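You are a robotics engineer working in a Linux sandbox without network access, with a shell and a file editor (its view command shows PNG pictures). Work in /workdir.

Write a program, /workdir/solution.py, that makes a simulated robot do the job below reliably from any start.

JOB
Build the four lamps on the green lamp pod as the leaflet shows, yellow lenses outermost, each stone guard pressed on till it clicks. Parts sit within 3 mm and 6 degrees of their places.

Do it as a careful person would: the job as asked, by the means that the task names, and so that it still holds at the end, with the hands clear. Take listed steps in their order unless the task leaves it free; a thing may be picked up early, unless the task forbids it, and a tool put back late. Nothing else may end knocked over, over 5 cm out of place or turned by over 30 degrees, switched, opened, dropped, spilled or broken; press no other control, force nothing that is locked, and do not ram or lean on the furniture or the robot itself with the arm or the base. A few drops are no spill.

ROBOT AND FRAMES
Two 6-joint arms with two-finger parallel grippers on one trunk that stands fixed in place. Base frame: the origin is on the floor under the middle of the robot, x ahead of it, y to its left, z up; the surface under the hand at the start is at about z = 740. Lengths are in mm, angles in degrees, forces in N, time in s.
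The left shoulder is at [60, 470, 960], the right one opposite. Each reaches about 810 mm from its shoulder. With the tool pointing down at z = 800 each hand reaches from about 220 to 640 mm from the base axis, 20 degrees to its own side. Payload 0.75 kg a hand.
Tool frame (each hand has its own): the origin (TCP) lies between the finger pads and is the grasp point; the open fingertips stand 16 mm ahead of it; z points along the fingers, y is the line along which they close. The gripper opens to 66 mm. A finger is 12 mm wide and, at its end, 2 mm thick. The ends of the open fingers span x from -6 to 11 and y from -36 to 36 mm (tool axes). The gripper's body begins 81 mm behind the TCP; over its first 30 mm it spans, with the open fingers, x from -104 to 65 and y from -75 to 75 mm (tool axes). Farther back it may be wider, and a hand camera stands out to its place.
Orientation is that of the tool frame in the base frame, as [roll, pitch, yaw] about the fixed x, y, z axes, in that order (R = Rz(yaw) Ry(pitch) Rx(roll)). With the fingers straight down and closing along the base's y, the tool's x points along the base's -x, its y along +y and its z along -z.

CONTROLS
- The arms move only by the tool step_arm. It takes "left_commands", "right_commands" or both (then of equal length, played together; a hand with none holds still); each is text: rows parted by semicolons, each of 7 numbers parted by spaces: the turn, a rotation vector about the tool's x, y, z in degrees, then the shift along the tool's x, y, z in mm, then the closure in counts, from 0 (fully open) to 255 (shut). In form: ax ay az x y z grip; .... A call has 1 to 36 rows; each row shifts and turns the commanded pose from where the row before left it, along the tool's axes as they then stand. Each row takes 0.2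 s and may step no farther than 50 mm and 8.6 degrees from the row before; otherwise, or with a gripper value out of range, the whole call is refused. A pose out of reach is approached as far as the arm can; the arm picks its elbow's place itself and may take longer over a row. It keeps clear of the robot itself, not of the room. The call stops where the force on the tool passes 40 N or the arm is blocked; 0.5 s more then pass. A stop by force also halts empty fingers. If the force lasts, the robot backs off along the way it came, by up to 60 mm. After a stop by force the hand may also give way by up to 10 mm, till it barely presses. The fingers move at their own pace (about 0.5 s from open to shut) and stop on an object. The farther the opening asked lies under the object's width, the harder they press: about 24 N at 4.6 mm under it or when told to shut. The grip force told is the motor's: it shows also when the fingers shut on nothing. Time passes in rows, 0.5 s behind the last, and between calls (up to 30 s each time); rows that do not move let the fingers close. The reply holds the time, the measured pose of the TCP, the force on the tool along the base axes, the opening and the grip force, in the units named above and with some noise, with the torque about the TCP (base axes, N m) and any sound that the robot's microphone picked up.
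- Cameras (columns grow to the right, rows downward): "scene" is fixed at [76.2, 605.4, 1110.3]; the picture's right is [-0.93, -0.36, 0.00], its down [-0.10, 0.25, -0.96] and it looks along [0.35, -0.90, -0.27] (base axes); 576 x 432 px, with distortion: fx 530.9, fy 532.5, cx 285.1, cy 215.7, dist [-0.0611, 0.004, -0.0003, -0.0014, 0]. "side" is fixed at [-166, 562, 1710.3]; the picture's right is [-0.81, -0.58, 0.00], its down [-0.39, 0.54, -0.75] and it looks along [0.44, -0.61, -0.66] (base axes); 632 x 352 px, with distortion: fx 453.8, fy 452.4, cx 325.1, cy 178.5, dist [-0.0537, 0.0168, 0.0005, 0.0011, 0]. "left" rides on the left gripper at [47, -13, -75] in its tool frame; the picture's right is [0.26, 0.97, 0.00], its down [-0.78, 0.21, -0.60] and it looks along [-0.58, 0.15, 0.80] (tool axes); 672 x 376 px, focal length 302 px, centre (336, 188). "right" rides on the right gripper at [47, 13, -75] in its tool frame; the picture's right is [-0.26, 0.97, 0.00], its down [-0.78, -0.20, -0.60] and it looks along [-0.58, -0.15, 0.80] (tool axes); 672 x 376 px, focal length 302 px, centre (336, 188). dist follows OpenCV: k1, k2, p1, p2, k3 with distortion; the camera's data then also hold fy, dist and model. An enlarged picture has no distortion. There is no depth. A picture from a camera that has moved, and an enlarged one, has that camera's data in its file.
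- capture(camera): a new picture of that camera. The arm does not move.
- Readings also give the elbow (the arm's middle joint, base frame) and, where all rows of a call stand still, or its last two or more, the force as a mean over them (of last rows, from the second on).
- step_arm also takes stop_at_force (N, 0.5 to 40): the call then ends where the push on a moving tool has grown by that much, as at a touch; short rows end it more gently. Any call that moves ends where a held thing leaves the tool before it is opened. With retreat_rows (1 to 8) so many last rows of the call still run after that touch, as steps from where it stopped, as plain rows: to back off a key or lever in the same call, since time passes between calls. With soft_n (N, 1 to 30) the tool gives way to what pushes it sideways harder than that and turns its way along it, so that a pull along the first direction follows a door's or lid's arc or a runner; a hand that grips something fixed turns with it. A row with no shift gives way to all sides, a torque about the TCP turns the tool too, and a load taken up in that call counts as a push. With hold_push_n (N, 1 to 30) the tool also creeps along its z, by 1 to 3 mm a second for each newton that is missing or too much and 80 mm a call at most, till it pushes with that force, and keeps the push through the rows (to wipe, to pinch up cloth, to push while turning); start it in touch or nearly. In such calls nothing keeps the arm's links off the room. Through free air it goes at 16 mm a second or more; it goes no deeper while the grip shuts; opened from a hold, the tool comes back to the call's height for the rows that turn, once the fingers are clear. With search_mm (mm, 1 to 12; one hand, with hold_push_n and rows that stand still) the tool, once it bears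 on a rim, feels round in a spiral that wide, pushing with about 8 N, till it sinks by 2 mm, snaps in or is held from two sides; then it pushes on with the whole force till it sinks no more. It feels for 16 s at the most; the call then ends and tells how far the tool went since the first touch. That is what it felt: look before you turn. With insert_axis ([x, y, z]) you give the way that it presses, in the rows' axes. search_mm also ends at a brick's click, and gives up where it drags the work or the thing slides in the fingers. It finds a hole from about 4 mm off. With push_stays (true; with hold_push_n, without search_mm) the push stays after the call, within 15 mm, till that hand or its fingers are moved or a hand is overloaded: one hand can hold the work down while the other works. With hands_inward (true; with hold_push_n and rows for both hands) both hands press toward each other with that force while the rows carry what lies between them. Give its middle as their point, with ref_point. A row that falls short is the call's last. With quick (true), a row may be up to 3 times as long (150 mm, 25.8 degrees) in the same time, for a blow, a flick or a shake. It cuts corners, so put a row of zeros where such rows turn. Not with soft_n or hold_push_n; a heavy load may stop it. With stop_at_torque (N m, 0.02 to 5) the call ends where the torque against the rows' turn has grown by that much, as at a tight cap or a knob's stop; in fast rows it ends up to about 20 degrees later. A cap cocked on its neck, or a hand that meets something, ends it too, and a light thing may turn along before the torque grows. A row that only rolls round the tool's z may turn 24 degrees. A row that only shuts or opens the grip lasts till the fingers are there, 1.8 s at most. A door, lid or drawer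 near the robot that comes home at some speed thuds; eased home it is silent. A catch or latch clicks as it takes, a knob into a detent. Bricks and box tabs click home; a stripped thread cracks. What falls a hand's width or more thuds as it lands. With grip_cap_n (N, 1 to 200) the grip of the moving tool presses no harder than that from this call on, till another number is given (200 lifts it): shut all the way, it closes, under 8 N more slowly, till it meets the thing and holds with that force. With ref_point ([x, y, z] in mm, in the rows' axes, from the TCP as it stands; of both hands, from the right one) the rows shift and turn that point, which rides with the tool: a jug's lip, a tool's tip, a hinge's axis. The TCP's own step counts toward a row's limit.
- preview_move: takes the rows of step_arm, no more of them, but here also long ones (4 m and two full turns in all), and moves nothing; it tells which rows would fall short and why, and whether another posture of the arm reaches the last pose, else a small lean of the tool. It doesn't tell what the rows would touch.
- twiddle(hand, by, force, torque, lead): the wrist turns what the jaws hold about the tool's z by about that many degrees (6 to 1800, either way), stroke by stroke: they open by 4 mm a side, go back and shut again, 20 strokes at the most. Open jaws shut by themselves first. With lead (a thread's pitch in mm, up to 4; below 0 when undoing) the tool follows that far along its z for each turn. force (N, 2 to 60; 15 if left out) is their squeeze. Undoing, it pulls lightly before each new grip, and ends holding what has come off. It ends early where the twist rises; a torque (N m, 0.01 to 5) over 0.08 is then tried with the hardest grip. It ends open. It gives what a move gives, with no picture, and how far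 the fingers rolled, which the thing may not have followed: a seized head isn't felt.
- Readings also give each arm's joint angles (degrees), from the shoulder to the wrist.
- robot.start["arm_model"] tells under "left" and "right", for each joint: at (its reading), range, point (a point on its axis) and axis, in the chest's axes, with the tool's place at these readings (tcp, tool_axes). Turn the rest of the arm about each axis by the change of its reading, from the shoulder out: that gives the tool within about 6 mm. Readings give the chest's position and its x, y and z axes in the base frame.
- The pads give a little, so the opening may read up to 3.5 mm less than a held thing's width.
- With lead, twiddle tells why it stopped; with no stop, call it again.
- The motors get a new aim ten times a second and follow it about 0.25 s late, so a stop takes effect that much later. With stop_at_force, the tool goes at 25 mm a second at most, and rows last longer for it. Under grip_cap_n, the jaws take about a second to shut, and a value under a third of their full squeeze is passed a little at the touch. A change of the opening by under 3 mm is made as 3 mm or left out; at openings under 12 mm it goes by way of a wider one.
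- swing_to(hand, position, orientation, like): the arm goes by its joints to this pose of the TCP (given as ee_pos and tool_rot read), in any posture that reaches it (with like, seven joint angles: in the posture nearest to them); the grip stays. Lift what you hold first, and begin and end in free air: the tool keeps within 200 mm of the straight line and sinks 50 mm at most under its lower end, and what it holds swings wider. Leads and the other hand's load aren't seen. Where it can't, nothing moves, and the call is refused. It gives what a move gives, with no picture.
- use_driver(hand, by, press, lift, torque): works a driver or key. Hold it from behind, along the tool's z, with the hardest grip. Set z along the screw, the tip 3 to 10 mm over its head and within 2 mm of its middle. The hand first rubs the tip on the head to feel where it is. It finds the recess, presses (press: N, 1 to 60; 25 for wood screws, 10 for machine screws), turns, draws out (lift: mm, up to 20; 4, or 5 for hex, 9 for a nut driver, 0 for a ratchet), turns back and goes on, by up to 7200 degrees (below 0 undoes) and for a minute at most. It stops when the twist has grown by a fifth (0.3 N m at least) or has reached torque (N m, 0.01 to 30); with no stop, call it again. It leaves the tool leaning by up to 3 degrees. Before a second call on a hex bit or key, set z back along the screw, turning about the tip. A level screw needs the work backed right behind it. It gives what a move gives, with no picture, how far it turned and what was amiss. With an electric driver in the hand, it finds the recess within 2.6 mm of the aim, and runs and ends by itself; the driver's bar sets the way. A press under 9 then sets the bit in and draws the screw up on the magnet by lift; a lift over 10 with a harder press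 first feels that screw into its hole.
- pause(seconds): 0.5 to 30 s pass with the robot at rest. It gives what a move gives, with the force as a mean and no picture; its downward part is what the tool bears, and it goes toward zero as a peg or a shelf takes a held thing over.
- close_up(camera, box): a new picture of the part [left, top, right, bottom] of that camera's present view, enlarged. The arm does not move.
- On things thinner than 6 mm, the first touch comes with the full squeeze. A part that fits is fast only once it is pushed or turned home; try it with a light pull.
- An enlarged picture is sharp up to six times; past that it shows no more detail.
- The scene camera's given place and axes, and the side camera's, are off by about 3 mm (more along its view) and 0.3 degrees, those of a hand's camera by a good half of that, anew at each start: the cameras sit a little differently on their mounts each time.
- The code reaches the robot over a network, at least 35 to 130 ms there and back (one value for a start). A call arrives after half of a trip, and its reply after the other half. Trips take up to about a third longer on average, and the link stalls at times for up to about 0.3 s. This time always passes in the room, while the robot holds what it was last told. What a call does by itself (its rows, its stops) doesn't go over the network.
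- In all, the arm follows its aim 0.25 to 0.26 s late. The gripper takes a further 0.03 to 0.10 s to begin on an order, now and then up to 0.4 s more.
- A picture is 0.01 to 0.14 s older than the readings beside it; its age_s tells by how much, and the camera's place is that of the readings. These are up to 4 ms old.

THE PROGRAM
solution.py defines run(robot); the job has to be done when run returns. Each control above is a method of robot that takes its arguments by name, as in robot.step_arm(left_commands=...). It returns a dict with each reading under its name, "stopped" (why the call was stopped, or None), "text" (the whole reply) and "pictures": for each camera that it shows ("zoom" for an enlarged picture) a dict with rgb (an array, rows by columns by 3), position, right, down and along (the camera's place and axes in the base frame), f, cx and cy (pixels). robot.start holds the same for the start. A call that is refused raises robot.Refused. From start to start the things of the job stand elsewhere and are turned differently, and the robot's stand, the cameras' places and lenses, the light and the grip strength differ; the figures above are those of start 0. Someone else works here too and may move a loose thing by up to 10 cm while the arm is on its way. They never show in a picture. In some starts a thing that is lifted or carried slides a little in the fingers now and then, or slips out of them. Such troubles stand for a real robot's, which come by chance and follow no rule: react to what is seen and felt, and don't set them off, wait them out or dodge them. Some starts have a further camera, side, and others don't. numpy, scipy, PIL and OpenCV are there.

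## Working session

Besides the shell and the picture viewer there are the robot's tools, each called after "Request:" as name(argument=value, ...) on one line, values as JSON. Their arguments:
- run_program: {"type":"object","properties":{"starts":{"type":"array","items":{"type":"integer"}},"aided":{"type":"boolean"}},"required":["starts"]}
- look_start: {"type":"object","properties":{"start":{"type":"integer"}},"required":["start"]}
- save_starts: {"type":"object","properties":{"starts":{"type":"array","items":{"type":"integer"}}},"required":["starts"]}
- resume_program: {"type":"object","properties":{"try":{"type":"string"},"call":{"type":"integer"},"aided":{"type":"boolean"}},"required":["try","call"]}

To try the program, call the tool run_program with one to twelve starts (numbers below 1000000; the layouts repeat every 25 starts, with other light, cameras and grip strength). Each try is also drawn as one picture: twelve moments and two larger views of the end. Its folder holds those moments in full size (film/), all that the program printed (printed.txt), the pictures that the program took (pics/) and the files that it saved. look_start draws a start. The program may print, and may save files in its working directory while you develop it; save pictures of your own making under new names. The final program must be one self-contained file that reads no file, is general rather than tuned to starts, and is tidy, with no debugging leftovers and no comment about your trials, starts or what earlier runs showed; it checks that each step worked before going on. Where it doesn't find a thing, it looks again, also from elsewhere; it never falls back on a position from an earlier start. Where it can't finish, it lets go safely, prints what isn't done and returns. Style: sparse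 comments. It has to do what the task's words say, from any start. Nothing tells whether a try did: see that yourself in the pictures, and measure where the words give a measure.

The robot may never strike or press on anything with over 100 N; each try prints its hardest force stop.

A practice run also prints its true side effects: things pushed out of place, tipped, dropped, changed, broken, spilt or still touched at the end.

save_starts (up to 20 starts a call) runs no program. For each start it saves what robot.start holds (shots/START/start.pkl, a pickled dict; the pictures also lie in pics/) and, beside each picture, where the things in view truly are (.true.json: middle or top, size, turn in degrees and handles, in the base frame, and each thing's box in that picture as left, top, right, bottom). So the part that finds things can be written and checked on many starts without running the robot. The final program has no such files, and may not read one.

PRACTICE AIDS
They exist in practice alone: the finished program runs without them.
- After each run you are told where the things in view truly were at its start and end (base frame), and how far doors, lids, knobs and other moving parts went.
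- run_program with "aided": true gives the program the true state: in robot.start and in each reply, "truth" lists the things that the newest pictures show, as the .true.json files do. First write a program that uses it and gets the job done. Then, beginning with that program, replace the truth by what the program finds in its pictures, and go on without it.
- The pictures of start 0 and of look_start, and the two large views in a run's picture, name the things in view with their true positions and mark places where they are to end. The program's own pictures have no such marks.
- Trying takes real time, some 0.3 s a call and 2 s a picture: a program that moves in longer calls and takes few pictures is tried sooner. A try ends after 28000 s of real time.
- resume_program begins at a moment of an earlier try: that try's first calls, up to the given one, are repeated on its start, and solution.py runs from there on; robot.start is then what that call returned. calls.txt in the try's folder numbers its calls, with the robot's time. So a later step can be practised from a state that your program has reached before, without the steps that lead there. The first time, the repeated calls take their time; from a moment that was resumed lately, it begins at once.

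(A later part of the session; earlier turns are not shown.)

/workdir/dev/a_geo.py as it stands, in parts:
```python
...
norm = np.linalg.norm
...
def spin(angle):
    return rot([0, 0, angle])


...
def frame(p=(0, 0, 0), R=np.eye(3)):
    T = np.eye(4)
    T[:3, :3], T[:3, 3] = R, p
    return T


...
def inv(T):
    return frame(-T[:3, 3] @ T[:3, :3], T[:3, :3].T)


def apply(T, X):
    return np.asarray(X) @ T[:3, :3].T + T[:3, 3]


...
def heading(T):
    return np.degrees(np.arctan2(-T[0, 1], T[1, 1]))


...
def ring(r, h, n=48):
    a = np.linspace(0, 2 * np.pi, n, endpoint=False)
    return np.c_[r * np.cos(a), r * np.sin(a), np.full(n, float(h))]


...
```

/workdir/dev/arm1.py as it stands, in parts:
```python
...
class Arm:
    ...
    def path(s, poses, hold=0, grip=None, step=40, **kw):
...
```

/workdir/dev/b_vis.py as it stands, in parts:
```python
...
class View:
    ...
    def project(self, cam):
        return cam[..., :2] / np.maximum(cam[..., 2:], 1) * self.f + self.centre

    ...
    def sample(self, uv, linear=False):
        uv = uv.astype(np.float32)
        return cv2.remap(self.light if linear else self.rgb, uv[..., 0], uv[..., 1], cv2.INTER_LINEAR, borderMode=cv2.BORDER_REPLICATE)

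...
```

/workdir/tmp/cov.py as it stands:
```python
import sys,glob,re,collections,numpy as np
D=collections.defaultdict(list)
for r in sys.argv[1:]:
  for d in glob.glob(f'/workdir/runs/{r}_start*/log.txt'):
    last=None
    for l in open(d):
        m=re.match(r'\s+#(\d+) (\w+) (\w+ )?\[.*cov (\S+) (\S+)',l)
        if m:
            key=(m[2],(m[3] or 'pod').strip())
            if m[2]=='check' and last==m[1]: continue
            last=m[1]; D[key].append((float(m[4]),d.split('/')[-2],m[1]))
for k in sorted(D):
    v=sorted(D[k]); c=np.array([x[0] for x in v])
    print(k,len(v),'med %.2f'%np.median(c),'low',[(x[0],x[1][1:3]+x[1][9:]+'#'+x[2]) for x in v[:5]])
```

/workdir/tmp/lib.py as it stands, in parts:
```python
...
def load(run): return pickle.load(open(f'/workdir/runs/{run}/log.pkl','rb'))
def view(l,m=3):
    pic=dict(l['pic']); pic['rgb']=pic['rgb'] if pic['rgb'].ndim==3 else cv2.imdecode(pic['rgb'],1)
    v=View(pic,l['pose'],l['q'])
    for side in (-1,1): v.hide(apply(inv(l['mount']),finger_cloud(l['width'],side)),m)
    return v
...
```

Request:
run_program(starts=[45,70,62,52,51,53,54,55])

```text
start 45: the program ran to its end; ended at 718 s after 400 calls; force stops 0; side effects: none; picture: runs/032_start45/film.png
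truly, at the start (base frame, mm): reflector middle [456.0, 79.0, 746.0], turned -12.0 degrees; yellow lamp lens middle [462.0, -278.0, 746.0], turned 103.0 degrees; reflector middle [547.0, 45.0, 746.0], turned -140.0 degrees; white lamp lens middle [462.0, -200.0, 746.0], turned -118.0 degrees; reflector middle [333.0, -150.0, 746.0], turned 161.0 degrees; white lamp lens middle [355.0, -241.0, 746.0], turned 112.0 degrees; reflector middle [479.0, -99.0, 746.0], turned -180.0 degrees; yellow lamp lens middle [412.0, -126.0, 746.0], turned 45.0 degrees; stone guard middle [412.0, -9.0, 750.0], turned 41.0 degrees; stone guard middle [551.0, -323.0, 750.0], turned -10.0 degrees; stone guard middle [462.0, -396.0, 750.0], turned 105.0 degrees; stone guard middle [353.0, -384.0, 750.0], turned 101.0 degrees; red terminal middle [467.0, 145.0, 767.0], turned -90.0 degrees; black terminal middle [513.0, 145.0, 767.0], turned -90.0 degrees; green cell middle [455.0, 227.0, 759.0], turned -90.0 degrees; terminal board middle [512.0, 145.0, 746.0], turned -90.0 degrees
truly, at the end (base frame, mm): reflector middle [568.0, -171.0, 766.0], turned -31.0 degrees; yellow lamp lens middle [564.0, -63.0, 772.0], turned 119.0 degrees; reflector middle [570.0, -225.0, 766.0], turned 169.0 degrees; white lamp lens middle [566.0, -117.0, 772.0], turned -107.0 degrees; reflector middle [566.0, -117.0, 766.0], turned 153.0 degrees; white lamp lens middle [568.0, -171.0, 772.0], turned 114.0 degrees; reflector middle [565.0, -63.0, 766.0], turned 178.0 degrees; yellow lamp lens middle [571.0, -225.0, 772.0], turned 29.0 degrees; stone guard middle [568.0, -171.0, 771.0], turned 26.0 degrees; stone guard middle [566.0, -117.0, 771.0], turned 8.0 degrees; stone guard middle [564.0,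 -63.0, 771.0], turned 137.0 degrees; stone guard middle [570.0, -225.0, 771.0], turned 107.0 degrees; cell strap middle [375.0, 340.0, 749.0], turned -90.0 degrees; green cell middle [455.0, 407.0, 759.0], turned -90.0 degrees; green cell middle [455.0, 361.0, 759.0], turned -90.0 degrees; cell board middle [455.0, 340.0, 746.0], turned -90.0 degrees
All four lamps are built, and each stone guard has clicked.

start 70: the program ran to its end; ended at 763 s after 411 calls; force stops 0; side effects: none; picture: runs/032_start70/film.png
truly, at the start (base frame, mm): reflector middle [456.0, 79.0, 746.0], turned -12.0 degrees; yellow lamp lens middle [462.0, -278.0, 746.0], turned 103.0 degrees; reflector middle [547.0, 45.0, 746.0], turned -140.0 degrees; white lamp lens middle [462.0, -200.0, 746.0], turned -118.0 degrees; reflector middle [333.0, -150.0, 746.0], turned 161.0 degrees; white lamp lens middle [355.0, -241.0, 746.0], turned 112.0 degrees; reflector middle [479.0, -99.0, 746.0], turned -180.0 degrees; yellow lamp lens middle [412.0, -126.0, 746.0], turned 45.0 degrees; stone guard middle [412.0, -9.0, 750.0], turned 41.0 degrees; stone guard middle [551.0, -323.0, 750.0], turned -10.0 degrees; stone guard middle [462.0, -396.0, 750.0], turned 105.0 degrees; stone guard middle [353.0, -384.0, 750.0], turned 101.0 degrees; lamp pod middle [565.0, -160.0, 755.0], turned -90.0 degrees; red terminal middle [467.0, 145.0, 767.0], turned -90.0 degrees; leaflet middle [757.0, -212.0, 873.0], turned -99.0 degrees; black terminal middle [513.0, 145.0, 767.0], turned -90.0 degrees
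truly, at the end (base frame, mm): reflector middle [566.0, -176.0, 766.0], turned -37.0 degrees; yellow lamp lens middle [565.0, -68.0, 772.0], turned 105.0 degrees; reflector middle [567.0, -229.0, 766.0], turned 166.0 degrees; white lamp lens middle [566.0, -176.0, 772.0], turned -120.0 degrees; reflector middle [566.0, -122.0, 766.0], turned 146.0 degrees; white lamp lens middle [566.0, -122.0, 772.0], turned 117.0 degrees; reflector middle [565.0, -68.0, 766.0], turned 174.0 degrees; yellow lamp lens middle [567.0, -229.0, 772.0], turned 18.0 degrees; stone guard middle [567.0, -175.0, 771.0], turned 17.0 degrees; stone guard middle [566.0, -121.0, 771.0], turned 5.0 degrees; stone guard middle [565.0, -67.0, 771.0], turned 132.0 degrees; stone guard middle [567.0, -229.0, 771.0], turned 104.0 degrees; cell strap middle [375.0, 340.0, 749.0], turned -90.0 degrees; green cell middle [455.0, 407.0, 759.0], turned -90.0 degrees; green cell middle [455.0, 361.0, 759.0], turned -90.0 degrees; cell board middle [455.0, 340.0, 746.0], turned -90.0 degrees
Upset: the white lens is not where it was
All four lamps are built, and each stone guard has clicked.

start 62: the program ran to its end; ended at 729 s after 391 calls; force stops 0; side effects: none; picture: runs/032_start62/film.png
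truly, at the start (base frame, mm): reflector middle [434.0, 77.0, 746.0], turned -42.0 degrees; yellow lamp lens middle [650.0, -336.0, 746.0], turned -93.0 degrees; reflector middle [468.0, -116.0, 746.0], turned 29.0 degrees; white lamp lens middle [577.0, -239.0, 746.0], turned -38.0 degrees; reflector middle [473.0, -249.0, 746.0], turned 37.0 degrees; white lamp lens middle [467.0, -59.0, 746.0], turned -4.0 degrees; reflector middle [520.0, -178.0, 746.0], turned 51.0 degrees; yellow lamp lens middle [604.0, 41.0, 746.0], turned 4.0 degrees; stone guard middle [583.0, -87.0, 750.0], turned 153.0 degrees; stone guard middle [397.0, -221.0, 750.0], turned -100.0 degrees; stone guard middle [469.0, -365.0, 750.0], turned -58.0 degrees; stone guard middle [561.0, -351.0, 750.0], turned 143.0 degrees; red terminal middle [567.0, 145.0, 767.0], turned -90.0 degrees; green cell middle [555.0, 227.0, 759.0], turned -90.0 degrees; black terminal middle [613.0, 145.0, 767.0], turned -90.0 degrees; terminal board middle [612.0, 145.0, 746.0], turned -90.0 degrees
truly, at the end (base frame, mm): reflector middle [663.0, -130.0, 766.0], turned -82.0 degrees; yellow lamp lens middle [662.0, -76.0, 772.0], turned -74.0 degrees; reflector middle [662.0, -76.0, 766.0], turned -39.0 degrees; white lamp lens middle [664.0, -184.0, 772.0], turned -34.0 degrees; reflector middle [665.0, -238.0, 766.0], turned 30.0 degrees; white lamp lens middle [663.0, -130.0, 772.0], turned -20.0 degrees; reflector middle [664.0, -184.0, 766.0], turned 43.0 degrees; yellow lamp lens middle [665.0, -238.0, 772.0], turned -61.0 degrees; stone guard middle [662.0, -76.0, 771.0], turned 152.0 degrees; stone guard middle [665.0, -238.0, 771.0], turned -106.0 degrees; stone guard middle [664.0, -184.0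, 771.0], turned -48.0 degrees; stone guard middle [663.0, -130.0, 771.0], turned 160.0 degrees; cell strap middle [475.0, 340.0, 749.0], turned -90.0 degrees; green cell middle [555.0, 453.0, 759.0], turned -90.0 degrees; green cell middle [555.0, 407.0, 759.0], turned -90.0 degrees; cell link middle [557.0, 535.0, 766.0], turned -90.0 degrees
All four lamps are built, and each stone guard has clicked.

start 52: the program ran to its end; ended at 704 s after 395 calls; force stops 0; side effects: none; picture: runs/032_start52/film.png
truly, at the start (base frame, mm): reflector middle [334.0, 81.0, 746.0], turned 88.0 degrees; yellow lamp lens middle [222.0, -32.0, 746.0], turned 25.0 degrees; reflector middle [390.0, -318.0, 746.0], turned 174.0 degrees; white lamp lens middle [475.0, 6.0, 746.0], turned -86.0 degrees; reflector middle [214.0, 69.0, 746.0], turned -83.0 degrees; white lamp lens middle [444.0, 71.0, 746.0], turned 138.0 degrees; reflector middle [331.0, -256.0, 746.0], turned 159.0 degrees; yellow lamp lens middle [373.0, 18.0, 746.0], turned -97.0 degrees; stone guard middle [442.0, -384.0, 750.0], turned -13.0 degrees; stone guard middle [295.0, -85.0, 750.0], turned 147.0 degrees; stone guard middle [346.0, -171.0, 750.0], turned -12.0 degrees; stone guard middle [356.0, -385.0, 750.0], turned -75.0 degrees; red terminal middle [367.0, 145.0, 767.0], turned -90.0 degrees; black terminal middle [413.0, 145.0, 767.0], turned -90.0 degrees; cell link middle [459.0, 145.0, 766.0], turned -90.0 degrees; terminal board middle [412.0, 145.0, 746.0], turned -90.0 degrees
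truly, at the end (base frame, mm): reflector middle [477.0, -168.0, 766.0], turned 62.0 degrees; yellow lamp lens middle [478.0, -222.0, 772.0], turned 29.0 degrees; reflector middle [476.0, -60.0, 766.0], turned -166.0 degrees; white lamp lens middle [476.0, -115.0, 772.0], turned -98.0 degrees; reflector middle [478.0, -222.0, 766.0], turned -130.0 degrees; white lamp lens middle [477.0, -169.0, 772.0], turned 119.0 degrees; reflector middle [476.0, -114.0, 766.0], turned 159.0 degrees; yellow lamp lens middle [476.0, -61.0, 772.0], turned -118.0 degrees; stone guard middle [476.0, -61.0, 771.0], turned 17.0 degrees; stone guard middle [477.0, -169.0, 771.0], turned 122.0 degrees; stone guard middle [477.0, -115.0, 771.0], turned 1.0 degrees; stone guard middle [477.0, -223.0, 771.0], turned -59.0 degrees; green cell middle [355.0, 453.0, 759.0], turned -90.0 degrees; green cell middle [355.0, 407.0, 759.0], turned -90.0 degrees; green cell middle [355.0, 361.0, 759.0], turned -90.0 degrees; cell strap middle [275.0, 340.0, 749.0], turned -90.0 degrees
All four lamps are built, and each stone guard has clicked.

start 51: the program ran to its end; ended at 636 s after 355 calls; force stops 0; side effects: none; picture: runs/032_start51/film.png
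truly, at the start (base frame, mm): reflector middle [457.0, 48.0, 746.0], turned 140.0 degrees; yellow lamp lens middle [240.0, 20.0, 746.0], turned 155.0 degrees; reflector middle [413.0, -17.0, 746.0], turned 20.0 degrees; white lamp lens middle [354.0, -473.0, 746.0], turned 163.0 degrees; reflector middle [344.0, 1.0, 746.0], turned -83.0 degrees; white lamp lens middle [214.0, -244.0, 746.0], turned 48.0 degrees; reflector middle [260.0, 93.0, 746.0], turned -140.0 degrees; yellow lamp lens middle [256.0, -72.0, 746.0], turned -59.0 degrees; stone guard middle [487.0, -457.0, 750.0], turned -55.0 degrees; stone guard middle [380.0, -85.0, 750.0], turned 14.0 degrees; stone guard middle [279.0, -269.0, 750.0], turned -177.0 degrees; stone guard middle [316.0, -188.0, 750.0], turned 173.0 degrees; red terminal middle [367.0, 145.0, 767.0], turned -90.0 degrees; black terminal middle [413.0, 145.0, 767.0], turned -90.0 degrees; cell link middle [459.0, 145.0, 766.0], turned -90.0 degrees; terminal board middle [412.0, 145.0, 746.0], turned -90.0 degrees
truly, at the end (base frame, mm): reflector middle [468.0, -223.0, 766.0], turned 119.0 degrees; yellow lamp lens middle [468.0, -223.0, 772.0], turned 154.0 degrees; reflector middle [471.0, -115.0, 766.0], turned 12.0 degrees; white lamp lens middle [471.0, -115.0, 772.0], turned -151.0 degrees; reflector middle [473.0, -61.0, 766.0], turned -95.0 degrees; white lamp lens middle [470.0, -169.0, 772.0], turned 59.0 degrees; reflector middle [469.0, -170.0, 766.0], turned 154.0 degrees; yellow lamp lens middle [473.0, -61.0, 772.0], turned -80.0 degrees; stone guard middle [473.0, -61.0, 771.0], turned -12.0 degrees; stone guard middle [468.0, -223.0, 771.0], turned 13.0 degrees; stone guard middle [469.0, -169.0,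 771.0], turned 170.0 degrees; stone guard middle [471.0, -115.0, 771.0], turned 162.0 degrees; green cell middle [355.0, 453.0, 759.0], turned -90.0 degrees; green cell middle [355.0, 407.0, 759.0], turned -90.0 degrees; green cell middle [355.0, 361.0, 759.0], turned -90.0 degrees; cell strap middle [275.0, 340.0, 749.0], turned -90.0 degrees
All four lamps are built, and each stone guard has clicked.

start 53: the program ran to its end; ended at 728 s after 401 calls; force stops 0; side effects: none; picture: runs/032_start53/film.png
truly, at the start (base frame, mm): reflector middle [314.0, 70.0, 746.0], turned -163.0 degrees; yellow lamp lens middle [587.0, -459.0, 746.0], turned -166.0 degrees; reflector middle [403.0, 137.0, 746.0], turned -162.0 degrees; white lamp lens middle [377.0, -159.0, 746.0], turned -11.0 degrees; reflector middle [462.0, 9.0, 746.0], turned -87.0 degrees; white lamp lens middle [472.0, 77.0, 746.0], turned -112.0 degrees; reflector middle [473.0, -106.0, 746.0], turned -87.0 degrees; yellow lamp lens middle [473.0, -170.0, 746.0], turned -152.0 degrees; stone guard middle [403.0, -60.0, 750.0], turned -123.0 degrees; stone guard middle [602.0, -371.0, 750.0], turned -74.0 degrees; stone guard middle [402.0, -257.0, 750.0], turned -23.0 degrees; stone guard middle [397.0, -425.0, 750.0], turned -169.0 degrees; lamp pod middle [565.0, -160.0, 755.0], turned -90.0 degrees; red terminal middle [467.0, 145.0, 767.0], turned -90.0 degrees; black terminal middle [513.0, 145.0, 767.0], turned -90.0 degrees; green cell middle [455.0, 227.0, 759.0], turned -90.0 degrees
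truly, at the end (base frame, mm): reflector middle [568.0, -174.0, 766.0], turned 164.0 degrees; yellow lamp lens middle [566.0, -67.0, 772.0], turned -133.0 degrees; reflector middle [569.0, -229.0, 766.0], turned 134.0 degrees; white lamp lens middle [567.0, -120.0, 772.0], turned -20.0 degrees; reflector middle [566.0, -66.0, 766.0], turned -93.0 degrees; white lamp lens middle [568.0, -174.0, 772.0], turned -112.0 degrees; reflector middle [567.0, -120.0, 766.0], turned -90.0 degrees; yellow lamp lens middle [569.0, -229.0, 772.0], turned -165.0 degrees; stone guard middle [570.0, -228.0, 771.0], turned -144.0 degrees; stone guard middle [566.0, -67.0, 771.0], turned -44.0 degrees; stone guard middle [567.0, -121.0, 771.0], turned -20.0 degrees; stone guard middle [569.0, -174.0, 771.0], turned -146.0 degrees; cell strap middle [375.0, 340.0, 749.0], turned -90.0 degrees; green cell middle [455.0, 407.0, 759.0], turned -90.0 degrees; green cell middle [455.0, 361.0, 759.0], turned -90.0 degrees; cell board middle [455.0, 340.0, 746.0], turned -90.0 degrees
All four lamps are built, and each stone guard has clicked.

start 54: the program ran to its end; ended at 622 s after 367 calls; force stops 0; side effects: none; picture: runs/032_start54/film.png
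truly, at the start (base frame, mm): reflector middle [382.0, 39.0, 746.0], turned 91.0 degrees; yellow lamp lens middle [502.0, -363.0, 746.0], turned 85.0 degrees; reflector middle [336.0, -185.0, 746.0], turned 91.0 degrees; white lamp lens middle [254.0, -165.0, 746.0], turned -104.0 degrees; reflector middle [313.0, 82.0, 746.0], turned -53.0 degrees; white lamp lens middle [351.0, -41.0, 746.0], turned -151.0 degrees; reflector middle [356.0, -390.0, 746.0], turned -179.0 degrees; yellow lamp lens middle [436.0, -7.0, 746.0], turned 171.0 degrees; stone guard middle [406.0, -135.0, 750.0], turned -66.0 degrees; stone guard middle [374.0, -304.0, 750.0], turned -12.0 degrees; stone guard middle [436.0, -224.0, 750.0], turned 84.0 degrees; stone guard middle [300.0, -413.0, 750.0], turned -94.0 degrees; red terminal middle [417.0, 145.0, 767.0], turned -90.0 degrees; black terminal middle [463.0, 145.0, 767.0], turned -90.0 degrees; terminal board middle [462.0, 145.0, 746.0], turned -90.0 degrees; cell link middle [509.0, 145.0, 766.0], turned -90.0 degrees
truly, at the end (base frame, mm): reflector middle [525.0, -235.0, 766.0], turned 60.0 degrees; yellow lamp lens middle [522.0, -73.0, 772.0], turned 113.0 degrees; reflector middle [522.0, -73.0, 766.0], turned 86.0 degrees; white lamp lens middle [524.0, -180.0, 772.0], turned -129.0 degrees; reflector middle [524.0, -180.0, 766.0], turned -87.0 degrees; white lamp lens middle [523.0, -126.0, 772.0], turned -167.0 degrees; reflector middle [523.0, -126.0, 766.0], turned -157.0 degrees; yellow lamp lens middle [525.0, -234.0, 772.0], turned 151.0 degrees; stone guard middle [524.0, -180.0, 771.0], turned -76.0 degrees; stone guard middle [522.0, -72.0, 771.0], turned 16.0 degrees; stone guard middle [523.0, -126.0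, 771.0], turned 95.0 degrees; stone guard middle [525.0, -234.0, 771.0], turned -75.0 degrees; green cell middle [405.0, 453.0, 759.0], turned -90.0 degrees; green cell middle [405.0, 407.0, 759.0], turned -90.0 degrees; cell strap middle [325.0, 340.0, 749.0], turned -90.0 degrees; cell link middle [407.0, 535.0, 766.0], turned -90.0 degrees
All four lamps are built, and each stone guard has clicked.

start 55: the program ran to its end; ended at 719 s after 387 calls; force stops 0; side effects: none; picture: runs/032_start55/film.png
truly, at the start (base frame, mm): reflector middle [569.0, 45.0, 746.0], turned -158.0 degrees; yellow lamp lens middle [478.0, -106.0, 746.0], turned -113.0 degrees; reflector middle [495.0, -168.0, 746.0], turned -19.0 degrees; white lamp lens middle [468.0, -251.0, 746.0], turned -82.0 degrees; reflector middle [362.0, 46.0, 746.0], turned 114.0 degrees; white lamp lens middle [349.0, -210.0, 746.0], turned -113.0 degrees; reflector middle [307.0, -26.0, 746.0], turned 25.0 degrees; yellow lamp lens middle [451.0, -7.0, 746.0], turned -178.0 degrees; stone guard middle [507.0, -454.0, 750.0], turned -64.0 degrees; stone guard middle [458.0, -353.0, 750.0], turned -151.0 degrees; stone guard middle [351.0, -292.0, 750.0], turned 42.0 degrees; stone guard middle [597.0, -314.0, 750.0], turned -65.0 degrees; lamp pod middle [565.0, -160.0, 755.0], turned -90.0 degrees; leaflet middle [750.0, -198.0, 873.0], turned -93.0 degrees; red terminal middle [467.0, 145.0, 767.0], turned -90.0 degrees; black terminal middle [513.0, 145.0, 767.0], turned -90.0 degrees
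truly, at the end (base frame, mm): reflector middle [574.0, -231.0, 766.0], turned 141.0 degrees; yellow lamp lens middle [561.0, -70.0, 772.0], turned -116.0 degrees; reflector middle [565.0, -123.0, 766.0], turned -13.0 degrees; white lamp lens middle [565.0, -124.0, 772.0], turned -77.0 degrees; reflector middle [561.0, -70.0, 766.0], turned 98.0 degrees; white lamp lens middle [570.0, -178.0, 772.0], turned -117.0 degrees; reflector middle [569.0, -177.0, 766.0], turned 15.0 degrees; yellow lamp lens middle [574.0, -231.0, 772.0], turned 156.0 degrees; stone guard middle [561.0, -70.0, 771.0], turned -27.0 degrees; stone guard middle [565.0, -124.0, 771.0], turned -140.0 degrees; stone guard middle [569.0, -177.0, 771.0], turned 42.0 degrees; stone guard middle [573.0, -231.0, 771.0], turned -52.0 degrees; cell strap middle [375.0, 340.0, 749.0], turned -90.0 degrees; green cell middle [455.0, 407.0, 759.0], turned -90.0 degrees; green cell middle [455.0, 361.0, 759.0], turned -90.0 degrees; cell board middle [455.0, 340.0, 746.0], turned -90.0 degrees
All four lamps are built, and each stone guard has clicked.
```

View /workdir/runs/032_start55/film.png

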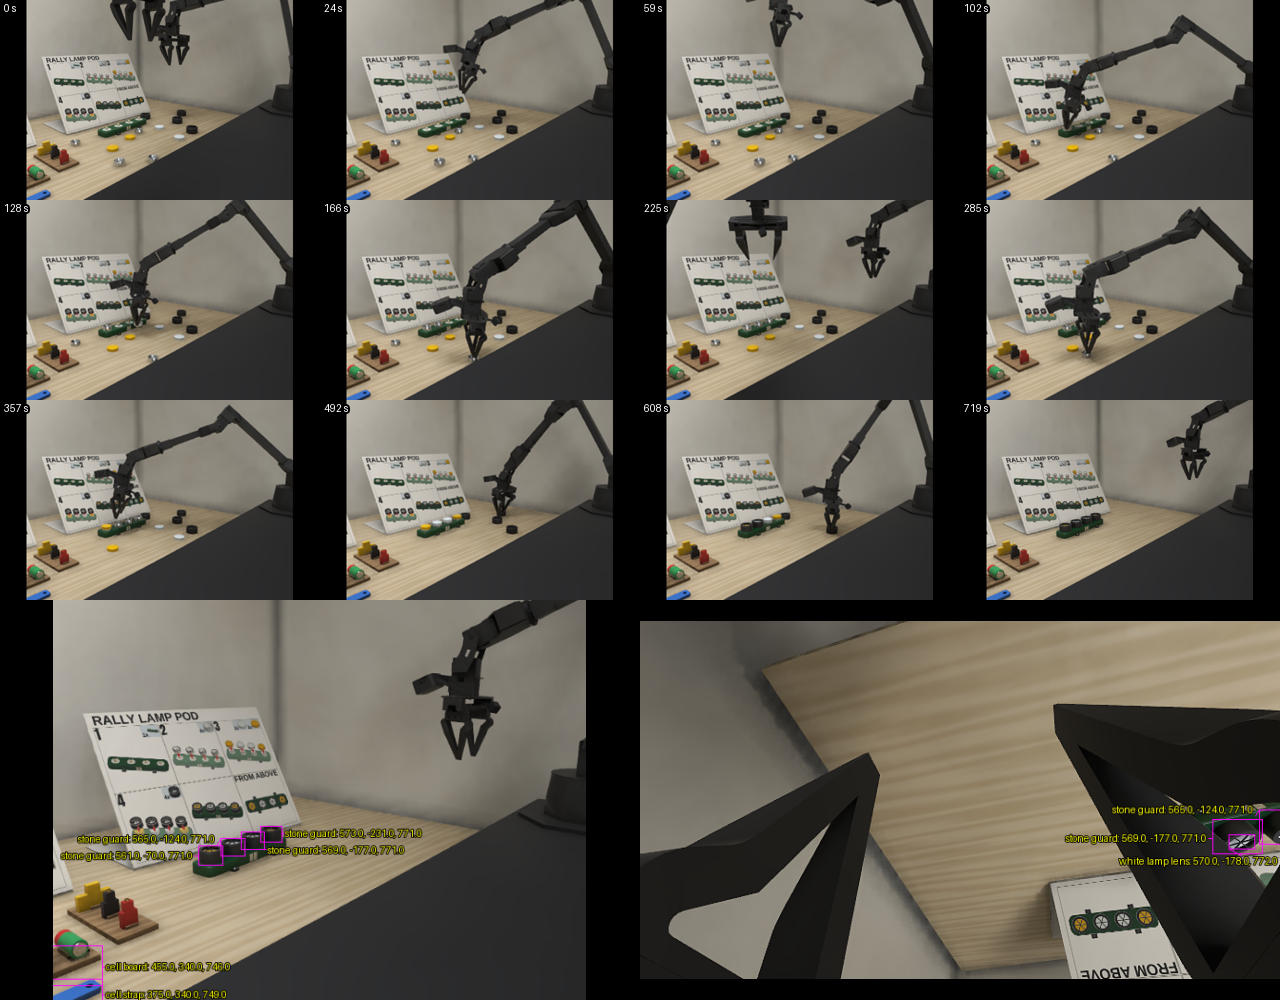

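```bash
cd /workdir && cat tmp/sum.py | head -30; python tmp/sum.py 032 | grep -v "no place to look" | cut -c1-200 | head -80; python tmp/cov.py 032
```

```text
# python tmp/sum.py RUN -> digest of each start
import sys,glob,re
for d in sorted(glob.glob(f'/workdir/runs/{sys.argv[1]}_start*'),key=lambda d:int(d.split('start')[1])):
    try: L=open(d+'/log.txt').read().split('\n')
    except FileNotFoundError: print(d,'no log'); continue
    puts=[l for l in L if l.startswith('PUT')]
    pods=[[float(x) for x in re.search(r'pod \[(.*)\]',l).group(1).split()] for l in puts]
    print('==',d.split('/')[-1],len(puts),'puts, last',puts[-1].split(' call')[0] if puts else '', 'snaps',sum('snap' in l for l in L),'pod moved',[round(b-a) for a,b in zip(pods[0],pods[-1])] if pods else '', L[-2], 'relays',sum('set_down' in l for l in L), 'left' * any('calibrated left' in l for l in L))
    cur=''; aims=0
    for l in L:
        if l.startswith('PUT'): cur=l.split(' call')[0][4:]; aims=0
        if re.search(r'#\d+ place',l):
            aims+=1
            if aims>1: print('   ',cur,': again',l.strip())
        if l.startswith('UPSET') or ('!!' in l and 'snap' not in l and 'stopped' not in l) or ('state' in l and 'seated' not in l): print('   ',cur,':',l.strip()[:200])
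        m=re.search(r'held moved \[(.*?)\]',l)
        if m:
            v=[abs(float(x)) for x in m.group(1).split()]
            if max(v[:3])>3 or max(v[3:])>5: print('   ',cur,':',l.strip())
    p=open(d+'/printed.txt').read()
    if 'Not done' in p or 'Traceback' in p: print('   PRINTED',p[-120:].split('\n')[-3:])
== 032_start45 12 puts, last PUT guard 0 snaps 4 pod moved [2, 14, 2] END call 400 t 640 relays 1 left
    reflector 3 : again #18 place [ 565.9 -149.4  759.3] tilt 0.4 cov 0.96 0.28
== 032_start51 12 puts, last PUT guard 0 snaps 4 pod moved [6, 16, -1] END call 355 t 610 relays 0 
== 032_start52 12 puts, last PUT guard 0 snaps 4 pod moved [11, 16, 0] END call 395 t 623 relays 2 
== 032_start53 12 puts, last PUT guard 0 snaps 4 pod moved [3, 11, 1] END call 401 t 646 relays 2 left
== 032_start54 12 puts, last PUT guard 0 snaps 4 pod moved [8, 6, 1] END call 367 t 570 relays 0 
    reflector 0 : again #29 place [ 515.6 -156.4  760.1] tilt 0.1 cov 0.95 0.24
== 032_start55 12 puts, last PUT guard 0 snaps 4 pod moved [1, 6, 2] END call 387 t 612 relays 1 left
== 032_start62 12 puts, last PUT guard 0 snaps 4 pod moved [-1, 3, 1] END call 391 t 649 relays 1 left
== 032_start70 13 puts, last PUT guard 0 snaps 4 pod moved [0, 8, 1] END call 411 t 668 relays 1 left
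    white 2 : UPSET the white lens is not where it was call 185
('aim_at', 'reflector') 33 med 0.78 low [(0.6, '3245#50'), (0.62, '3245#46'), (0.66, '3262#35'), (0.66, '3270#58'), (0.69, '3262#39')]
('aim_at', 'socket') 32 med 1.00 low [(0.92, '3262#18'), (0.96, '3262#22'), (1.0, '3245#15'), (1.0, '3245#20'), (1.0, '3245#24')]
('aim_at', 'white') 16 med 0.99 low [(0.97, '3253#67'), (0.97, '3255#66'), (0.97, '3270#75'), (0.98, '3245#63'), (0.98, '3253#63')]
('aim_at', 'yellow') 16 med 0.98 low [(0.86, '3262#61'), (0.95, '3245#71'), (0.95, '3270#79'), (0.97, '3252#66'), (0.98, '3251#59')]
('check', 'guard') 32 med 0.59 low [(0.51, '3251#58'), (0.53, '3245#70'), (0.53, '3251#54'), (0.53, '3255#65'), (0.53, '3262#72')]
('check', 'reflector') 32 med 0.79 low [(0.53, '3262#29'), (0.56, '3262#21'), (0.59, '3262#25'), (0.65, '3245#27'), (0.7, '3245#23')]
('check', 'white') 16 med 0.99 low [(0.98, '3262#42'), (0.99, '3245#53'), (0.99, '3251#37'), (0.99, '3251#41'), (0.99, '3252#43')]
('check', 'yellow') 16 med 1.00 low [(0.99, '3245#45'), (0.99, '3252#39'), (0.99, '3253#44'), (0.99, '3254#35'), (0.99, '3262#38')]
('pick', 'guard') 32 med 0.86 low [(0.79, '3245#64'), (0.8, '3245#68'), (0.81, '3255#63'), (0.81, '3270#72'), (0.82, '3251#56')]
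('pick', 'reflector') 36 med 0.79 low [(0.59, '3262#23'), (0.6, '3270#35'), (0.65, '3252#14'), (0.65, '3254#19'), (0.66, '3270#37')]
('pick', 'white') 19 med 0.99 low [(0.0, '3270#46'), (0.84, '3252#44'), (0.91, '3254#41'), (0.96, '3262#40'), (0.97, '3255#50')]
('pick', 'yellow') 17 med 0.97 low [(0.84, '3252#50'), (0.9, '3251#31'), (0.94, '3251#43'), (0.94, '3253#55'), (0.94, '3262#57')]
('place', 'pod') 98 med 0.78 low [(0.37, '3262#37'), (0.42, '3255#72'), (0.42, '3262#75'), (0.52, '3245#69'), (0.55, '3245#44')]
('rescue', 'reflector') 1 med 0.46 low [(0.46, '3252#25')]
('see_pod', 'pod') 545 med 0.63 low [(0.11, '3245#75'), (0.11, '3262#77'), (0.12, '3270#66'), (0.12, '3270#83'), (0.13, '3245#58')]
('spot_pod', 'pod') 13 med 0.98 low [(0.75, '3262#0'), (0.9, '3262#47'), (0.93, '3251#0'), (0.95, '3253#0'), (0.96, '3252#0')]
```

```bash
cd /workdir && ls runs/032_start55/film runs/032_start55/pics | head -30; ls start0/pics; ls tmp/*.png | head -40; grep -l -i leaflet dev/e*.py; ls runs | head -20
```

```text
runs/032_start55/film:
00_0s.png
01_24s.png
02_59s.png
03_102s.png
04_128s.png
05_166s.png
06_225s.png
07_285s.png
08_357s.png
09_492s.png
10_608s.png
11_719s.png

runs/032_start55/pics:
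000_left.json
000_left.png
000_right.json
000_right.png
000_scene.json
000_scene.png
000_side.json
000_side.png
006_right.json
006_right.png
007_right.json
007_right.png
008_zoom.json
008_zoom.png
012_zoom.json
000_left.json
000_left.png
000_right.json
000_right.png
000_scene.json
000_scene.png
000_side.json
000_side.png
tmp/a.png
tmp/b.png
tmp/lay.png
tmp/m_scene.png
tmp/m_side.png
002_start1
004_start2
005_start4
006_start4
006_start8
007_start4
007_start8
008_start29
008_start33
009_start4
010_start4
011_start4
012_start4
013_start4
014_start4
015_start4
016_start4
017_start4
018_start4
019_start12
```

```bash
cd /workdir && python - <<'E'
import cv2, json, glob, numpy as np
# pictures that look at the leaflet from nearest
best=[]
for f in glob.glob('runs/00*/pics/*.json')+glob.glob('runs/032_start55/pics/*.json'):
    try: j=json.load(open(f))
    except Exception: continue
    if 'position' not in j or 'along' not in j: continue
    p=np.array(j['position']); a=np.array(j['along'])
    im=cv2.imread(f.replace('.json','.png'))
    if im is None: continue
    hsv=cv2.cvtColor(im,cv2.COLOR_BGR2HSV)
    paper=((hsv[...,1]<35)&(hsv[...,2]>150)).mean(); green=((hsv[...,0]>45)&(hsv[...,0]<90)&(hsv[...,1]>80)).mean()
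    best.append((paper*min(green,.05),f))
best.sort(reverse=True); print(best[:8])
ims=[cv2.resize(cv2.imread(f.replace('.json','.png')),(760,500)) for _,f in best[:4]]
cv2.imwrite('tmp/b.png',np.vstack([np.hstack(ims[:2]),np.hstack(ims[2:])]))
E
```

```text
[(np.float64(0.026600415070242658), 'runs/004_start2/pics/005_zoom.json'), (np.float64(0.019958879495947317), 'runs/009_start4/pics/147_zoom.json'), (np.float64(0.019656968390804597), 'runs/004_start2/pics/001_zoom.json'), (np.float64(0.01583515387537994), 'runs/006_start8/pics/016_right.json'), (np.float64(0.015468275075987843), 'runs/006_start4/pics/004_right.json'), (np.float64(0.01494506712259372), 'runs/006_start8/pics/037_right.json'), (np.float64(0.01468326526089159), 'runs/006_start8/pics/054_right.json'), (np.float64(0.01445361446840966), 'runs/006_start8/pics/032_right.json')]
```

View /workdir/tmp/b.png

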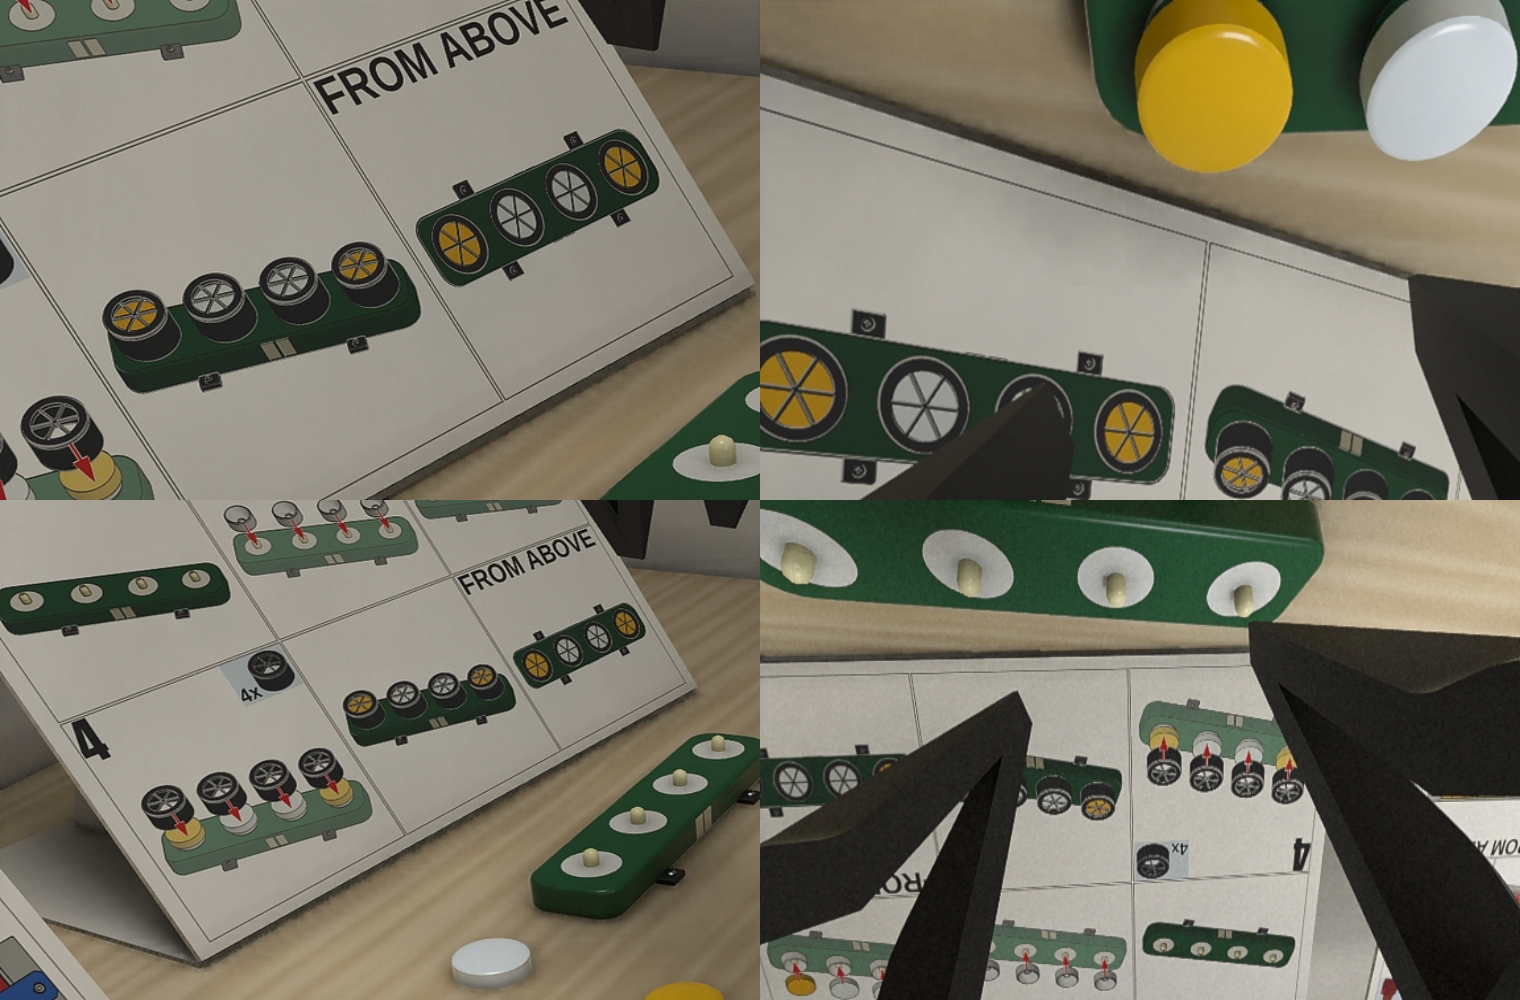

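```bash
cd /workdir && ls shots | head -30; f=$(ls shots/*/pics/*right*.true.json | head -1); python - <<'E'
import json,glob
seen=set()
for f in sorted(glob.glob('/workdir/shots/*/pics/*.true.json')):
    j=json.load(open(f))
    L=j if isinstance(j,list) else j.get('things',j)
    for t in L:
        n=t.get('name') if isinstance(t,dict) else t
        if n not in seen and any(k in str(n) for k in('guard','pod','reflector','lens','place')):
            seen.add(n); print(t)
E
grep -E "pick (right|left) guard|place turn|grasp at" runs/032_start55/log.txt | tail -12
```

```text
0
1
10
11
12
13
14
15
16
17
18
19
2
20
21
22
23
24
3
4
5
6
7
8
9
{'name': 'reflector', 'centre': [334.0, -108.0, 746.0], 'size': [30.0, 30.0, 13.0], 'yaw': -87.0, 'tilt': 0, 'foot_top_z': [740.0, 753.0]}
{'name': 'yellow lamp lens', 'centre': [446.0, -280.0, 746.0], 'size': [35.0, 35.0, 11.0], 'yaw': 95.0, 'tilt': 0, 'foot_top_z': [740.0, 751.0], 'box': [0, 38, 16, 75]}
{'name': 'white lamp lens', 'centre': [520.0, 15.0, 746.0], 'size': [35.0, 35.0, 11.0], 'yaw': -176.0, 'tilt': 0, 'foot_top_z': [740.0, 751.0], 'box': [292, 178, 322, 205]}
{'name': 'stone guard', 'centre': [328.0, -222.0, 750.0], 'size': [42.0, 42.0, 21.0], 'yaw': -170.0, 'tilt': 0, 'foot_top_z': [740.0, 761.0]}
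{'name': 'lamp pod', 'centre': [665.0, -160.0, 755.0], 'size': [216.0, 70.0, 30.0], 'yaw': -90.0, 'tilt': 0, 'foot_top_z': [740.0, 770.0], 'box': [100, 196, 229, 224]}
  pick right guard [ 507.7 -449.9  738.7] turn 0 lean 12
   grasp at [ 507.9 -449.8  766. ] turn -0 lean 12
  place turn -0 [560.5 -69.7 758.9] pod [ 564.3 -150.7]
  pick right guard [ 458.4 -348.9  738.9] turn 0 lean 4
   grasp at [ 460.3 -348.7  765. ] turn 0 lean 4
  place turn -0 [ 560.7 -123.9  759.4] pod [ 561.9 -150.8]
  pick right guard [ 350.5 -291.   738.3] turn 0 lean 4
   grasp at [ 351.7 -287.6  765.1] turn -0 lean 4
  place turn 0 [ 563.8 -177.3  759.6] pod [ 562.5 -150.3]
  pick right guard [ 596.4 -309.6  738.2] turn 0 lean 12
   grasp at [ 596.4 -308.5  764.7] turn -0 lean 12
  place turn -0 [ 569.2 -228.3  759.8] pod [ 565.4 -147.4]
```

View /workdir/start0/pics/000_scene.png

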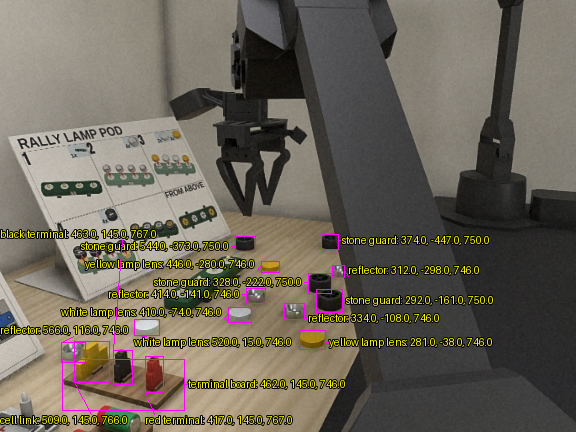

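```bash
cd /workdir && cat tmp/lib.py; cat > tmp/g1.py <<'E'
import sys; sys.path.insert(0,'/workdir/tmp')
from lib import *
import pickle
tiles=[]
for run in sys.argv[1:]:
    L=pickle.load(open(f'/workdir/runs/{run}/log.pkl','rb'))
    row=[]
    for i,e in enumerate(L):
        fs=[f for f in e.get('fits',[]) if f['name']==['guard']]
        if not fs or e['tag'] not in('pick','see_held','check'): continue
        im=cv2.imdecode(e['pic']['rgb'],1)[:,:,::-1]
        c=apply(inv(e['pose']),apply(fs[0]['world'],[0,0,15])); u=c[:2]/c[2]*e['pic']['f']+[e['pic']['cx'],e['pic']['cy']]; s=e['pic']['f']/c[2]*30
        M=np.array([[s/110,0,u[0]-s],[0,s/110,u[1]-s]])
        t=cv2.warpAffine(np.ascontiguousarray(im),M,(220,220),flags=cv2.WARP_INVERSE_MAP|cv2.INTER_LINEAR)
        row.append((255*(t/255)**.7).astype(np.uint8))
    tiles.append(np.hstack(row[:6]))
cv2.imwrite('/workdir/tmp/a.png',np.vstack(tiles))
E
python tmp/g1.py 032_start55 032_start62 032_start51 032_start45
```

```text
import sys,glob
for f in ('a_geo','b_vis','c_arm','d_map','e_job','dbg'): exec(open(f'/workdir/dev/{f}.py').read())
sys.path[:0]=['/workdir/tmp']; from mont import tile
def load(run): return pickle.load(open(f'/workdir/runs/{run}/log.pkl','rb'))
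def view(l,m=3):
    pic=dict(l['pic']); pic['rgb']=pic['rgb'] if pic['rgb'].ndim==3 else cv2.imdecode(pic['rgb'],1)
    v=View(pic,l['pose'],l['q'])
    for side in (-1,1): v.hide(apply(inv(l['mount']),finger_cloud(l['width'],side)),m)
    return v
def crop(im,v,T,r=130):
    u=(v.project(apply(T,[0,0,8]))*2).astype(int); r=int(v.f/T[2,3]*27*2); return cv2.getRectSubPix(im,(2*r,2*r),(float(u[0]),float(u[1])))

import json
KIND={'reflector':'reflector','yellow lamp lens':'yellow','white lamp lens':'white','stone guard':'guard'}
def truth(s):
    T={}
    for f in glob.glob(f'/workdir/shots/{s%25}/pics/*.true.json'):
        t=json.load(open(f))
        for x in (t if isinstance(t,list) else t['things']):
            if x['name'] in KIND: T[tuple(x['centre'])]=KIND[x['name']]
    return [(k,np.array(p)) for p,k in T.items()]
```

View /workdir/tmp/a.png

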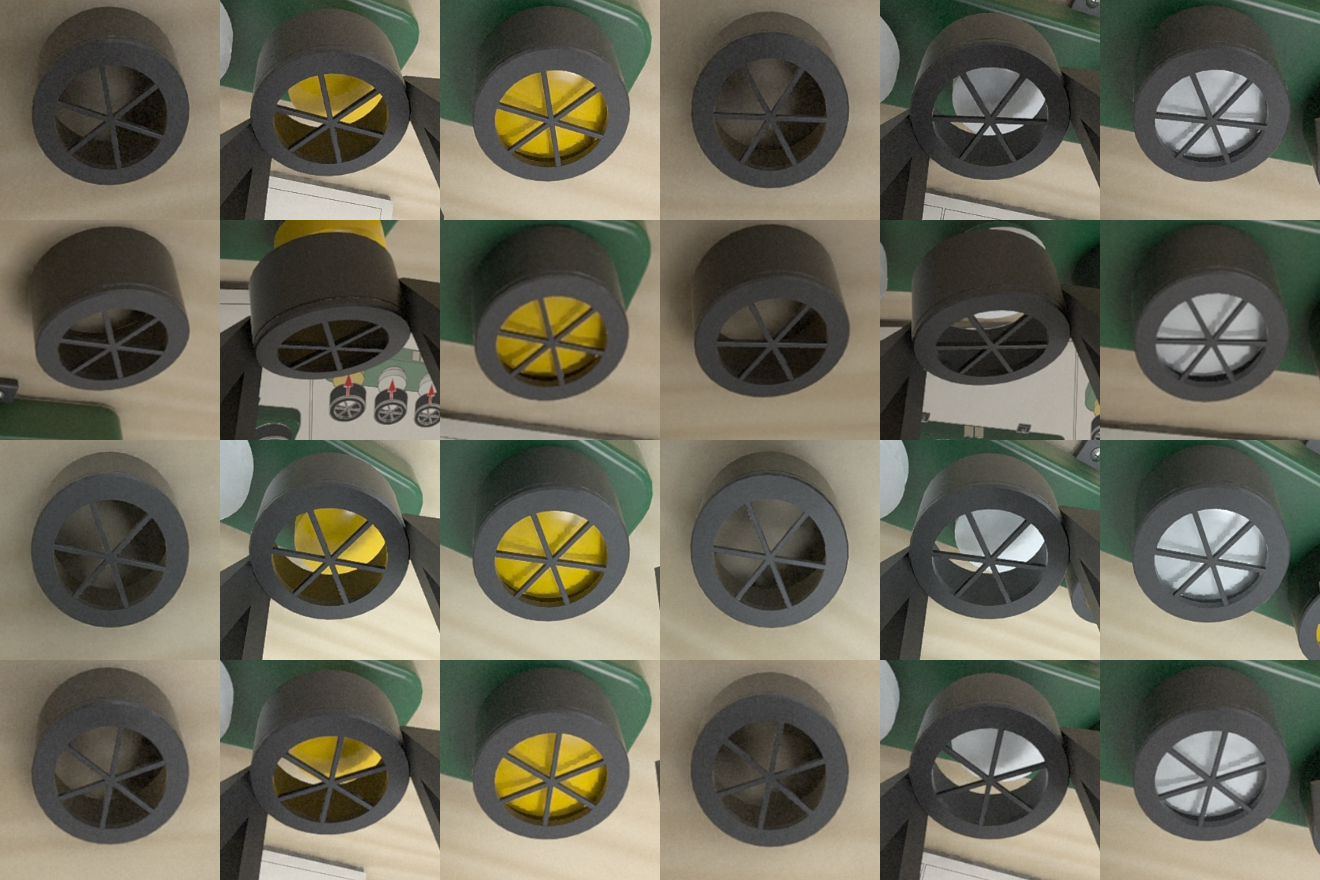

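```bash
cd /workdir && cat > tmp/g2.py <<'E'
import sys; sys.path.insert(0,'/workdir/tmp')
from lib import *
def true_yaws(s):
    T={}
    for f in glob.glob(f'/workdir/shots/{s%25}/pics/*.true.json'):
        t=json.load(open(f))
        for x in (t if isinstance(t,list) else t['things']):
            if x['name']=='stone guard': T[tuple(x['centre'])]=x['yaw']
    return T
def wrap60(a): return (a+30)%60-30
def bar_turn(v,T,z=20.7,side=2.):
    turns=np.arange(-30,30,1.)
    a=np.radians(turns[:,None]+np.arange(0,360,60))[...,None]
    r=np.arange(4,13.6,.5)
    top=np.median(v.sample(v.project(apply(T,ring(18,21)))[None])[0],0)
    best=[]
    for dx in (-.5,0,.5):
      for dy in (-.5,0,.5):
        def off(s):
            X=np.stack([r*np.cos(a)-s*np.sin(a)+dx,r*np.sin(a)+s*np.cos(a)+dy,0*a*r+z],-1).reshape(len(turns),-1,3)
            d=norm(v.sample(v.project(apply(T,X)))-top,axis=-1)
            return (d/(d+3*v.noise)).mean(1)
        best.append((off(side)+off(-side))/2-off(0))
    s=np.max(best,0); i=s.argmax()
    a,b,c=s[i-1],s[i],s[(i+1)%60]
    return turns[i]+.5*(a-c)/(a-2*b+c), b, np.roll(s,-i)[12:-12].max()
if __name__=='__main__':
  rows=[]
  for d in sorted(sum((glob.glob(f'/workdir/runs/{r}_start*') for r in sys.argv[1:]),[])):
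    run=d.split('/')[-1]; Y=true_yaws(int(run.split('start')[1])); cur=None
    for i,e in enumerate(load(run)):
        fs=[f for f in e.get('fits',[]) if f['name']==['guard']]
        if not fs or e['tag'] not in('pick','see_held','check') or fs[0]['cover']<.3: continue
        v=view(e); W=fs[0]['world']; t,q,q2=bar_turn(v,inv(v.pose)@W); yaw=heading(W@frame(R=spin(t)))
        if e['tag']=='pick':
            k=min(Y,key=lambda c:norm(np.array(c[:2])-W[:2,3])); cur=[run,i,wrap60(yaw-Y[k]) if norm(np.array(k[:2])-W[:2,3])<15 else np.nan,q,q2]; y0=yaw; 
        elif e['tag']=='see_held': yh=yaw; qh=q,q2; inhand=wrap60(t)
        else: rows.append(cur+[inhand,*qh,wrap60(yaw-yh),q,q2])
  A=np.array([r[2:] for r in rows]); np.set_printoptions(precision=2)
  print('pick-true q q2 | held q q2 | check-held q q2'); print('med',np.nanmedian(A,0)); print('std',np.nanstd(A,0)); print('min',np.nanmin(A,0)); print('max',np.nanmax(A,0))
  np.set_printoptions(precision=1); print(A[:,0]); print(A[:,6])
E
python tmp/g2.py 031 032
```

```text
pick-true q q2 | held q q2 | check-held q q2
med [-0.01  0.37 -0.01 -2.83  0.42 -0.02 -0.17  0.64 -0.05]
std [ 0.95  0.07  0.01 16.73  0.06  0.03  6.    0.06  0.01]
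min [ -2.55   0.25  -0.07 -29.02   0.3   -0.07 -13.12   0.44  -0.07]
max [ 1.62  0.61  0.02 27.84  0.57  0.11 18.82  0.73 -0.03]
[-1.5 -1.6 -0.9 -1.4 -0.7 -0.1  0.8 -1.1 -0.5  0.1 -0.   1.  -0.   0.1  0.9  0.8 -1.5 -1.7 -2.5  nan -0.1 -0.  -0.2  0.9  0.8  0.9 -1.1 -0.8  0.7  0.9  1.1  1.2 -1.8 -0.5 -1.1 -0.7 -0.6  0.4  1.6  0.9  0.   0.   1.6
 -0.   1.  -0.9  1.  -0.7  0.2  0.7 -0.3  0.   0.6  0.2 -1.1 -0.8  0.4  1.4 -0.6  1.2]
[ -4.5  -2.2   0.2   0.1  11.4   5.4  -3.5  -2.9  -9.6  -0.1  -2.8 -10.4   0.4  -4.6   8.7 -13.1   2.1   4.   11.2  -1.   -6.4   2.5   2.3  -8.6   1.1  -0.2  -4.4  -4.6   2.4  -0.7   6.5  -3.5   1.1  -3.   -6.4  17.4
  -1.2  18.8  -1.7   1.4   1.2   0.9  -1.1   2.6  13.    5.5   2.4   7.   -1.4  -6.1   1.4   3.9   1.2   3.   -1.7  -4.1  -0.4  -2.7  -1.6  -6.2]
```

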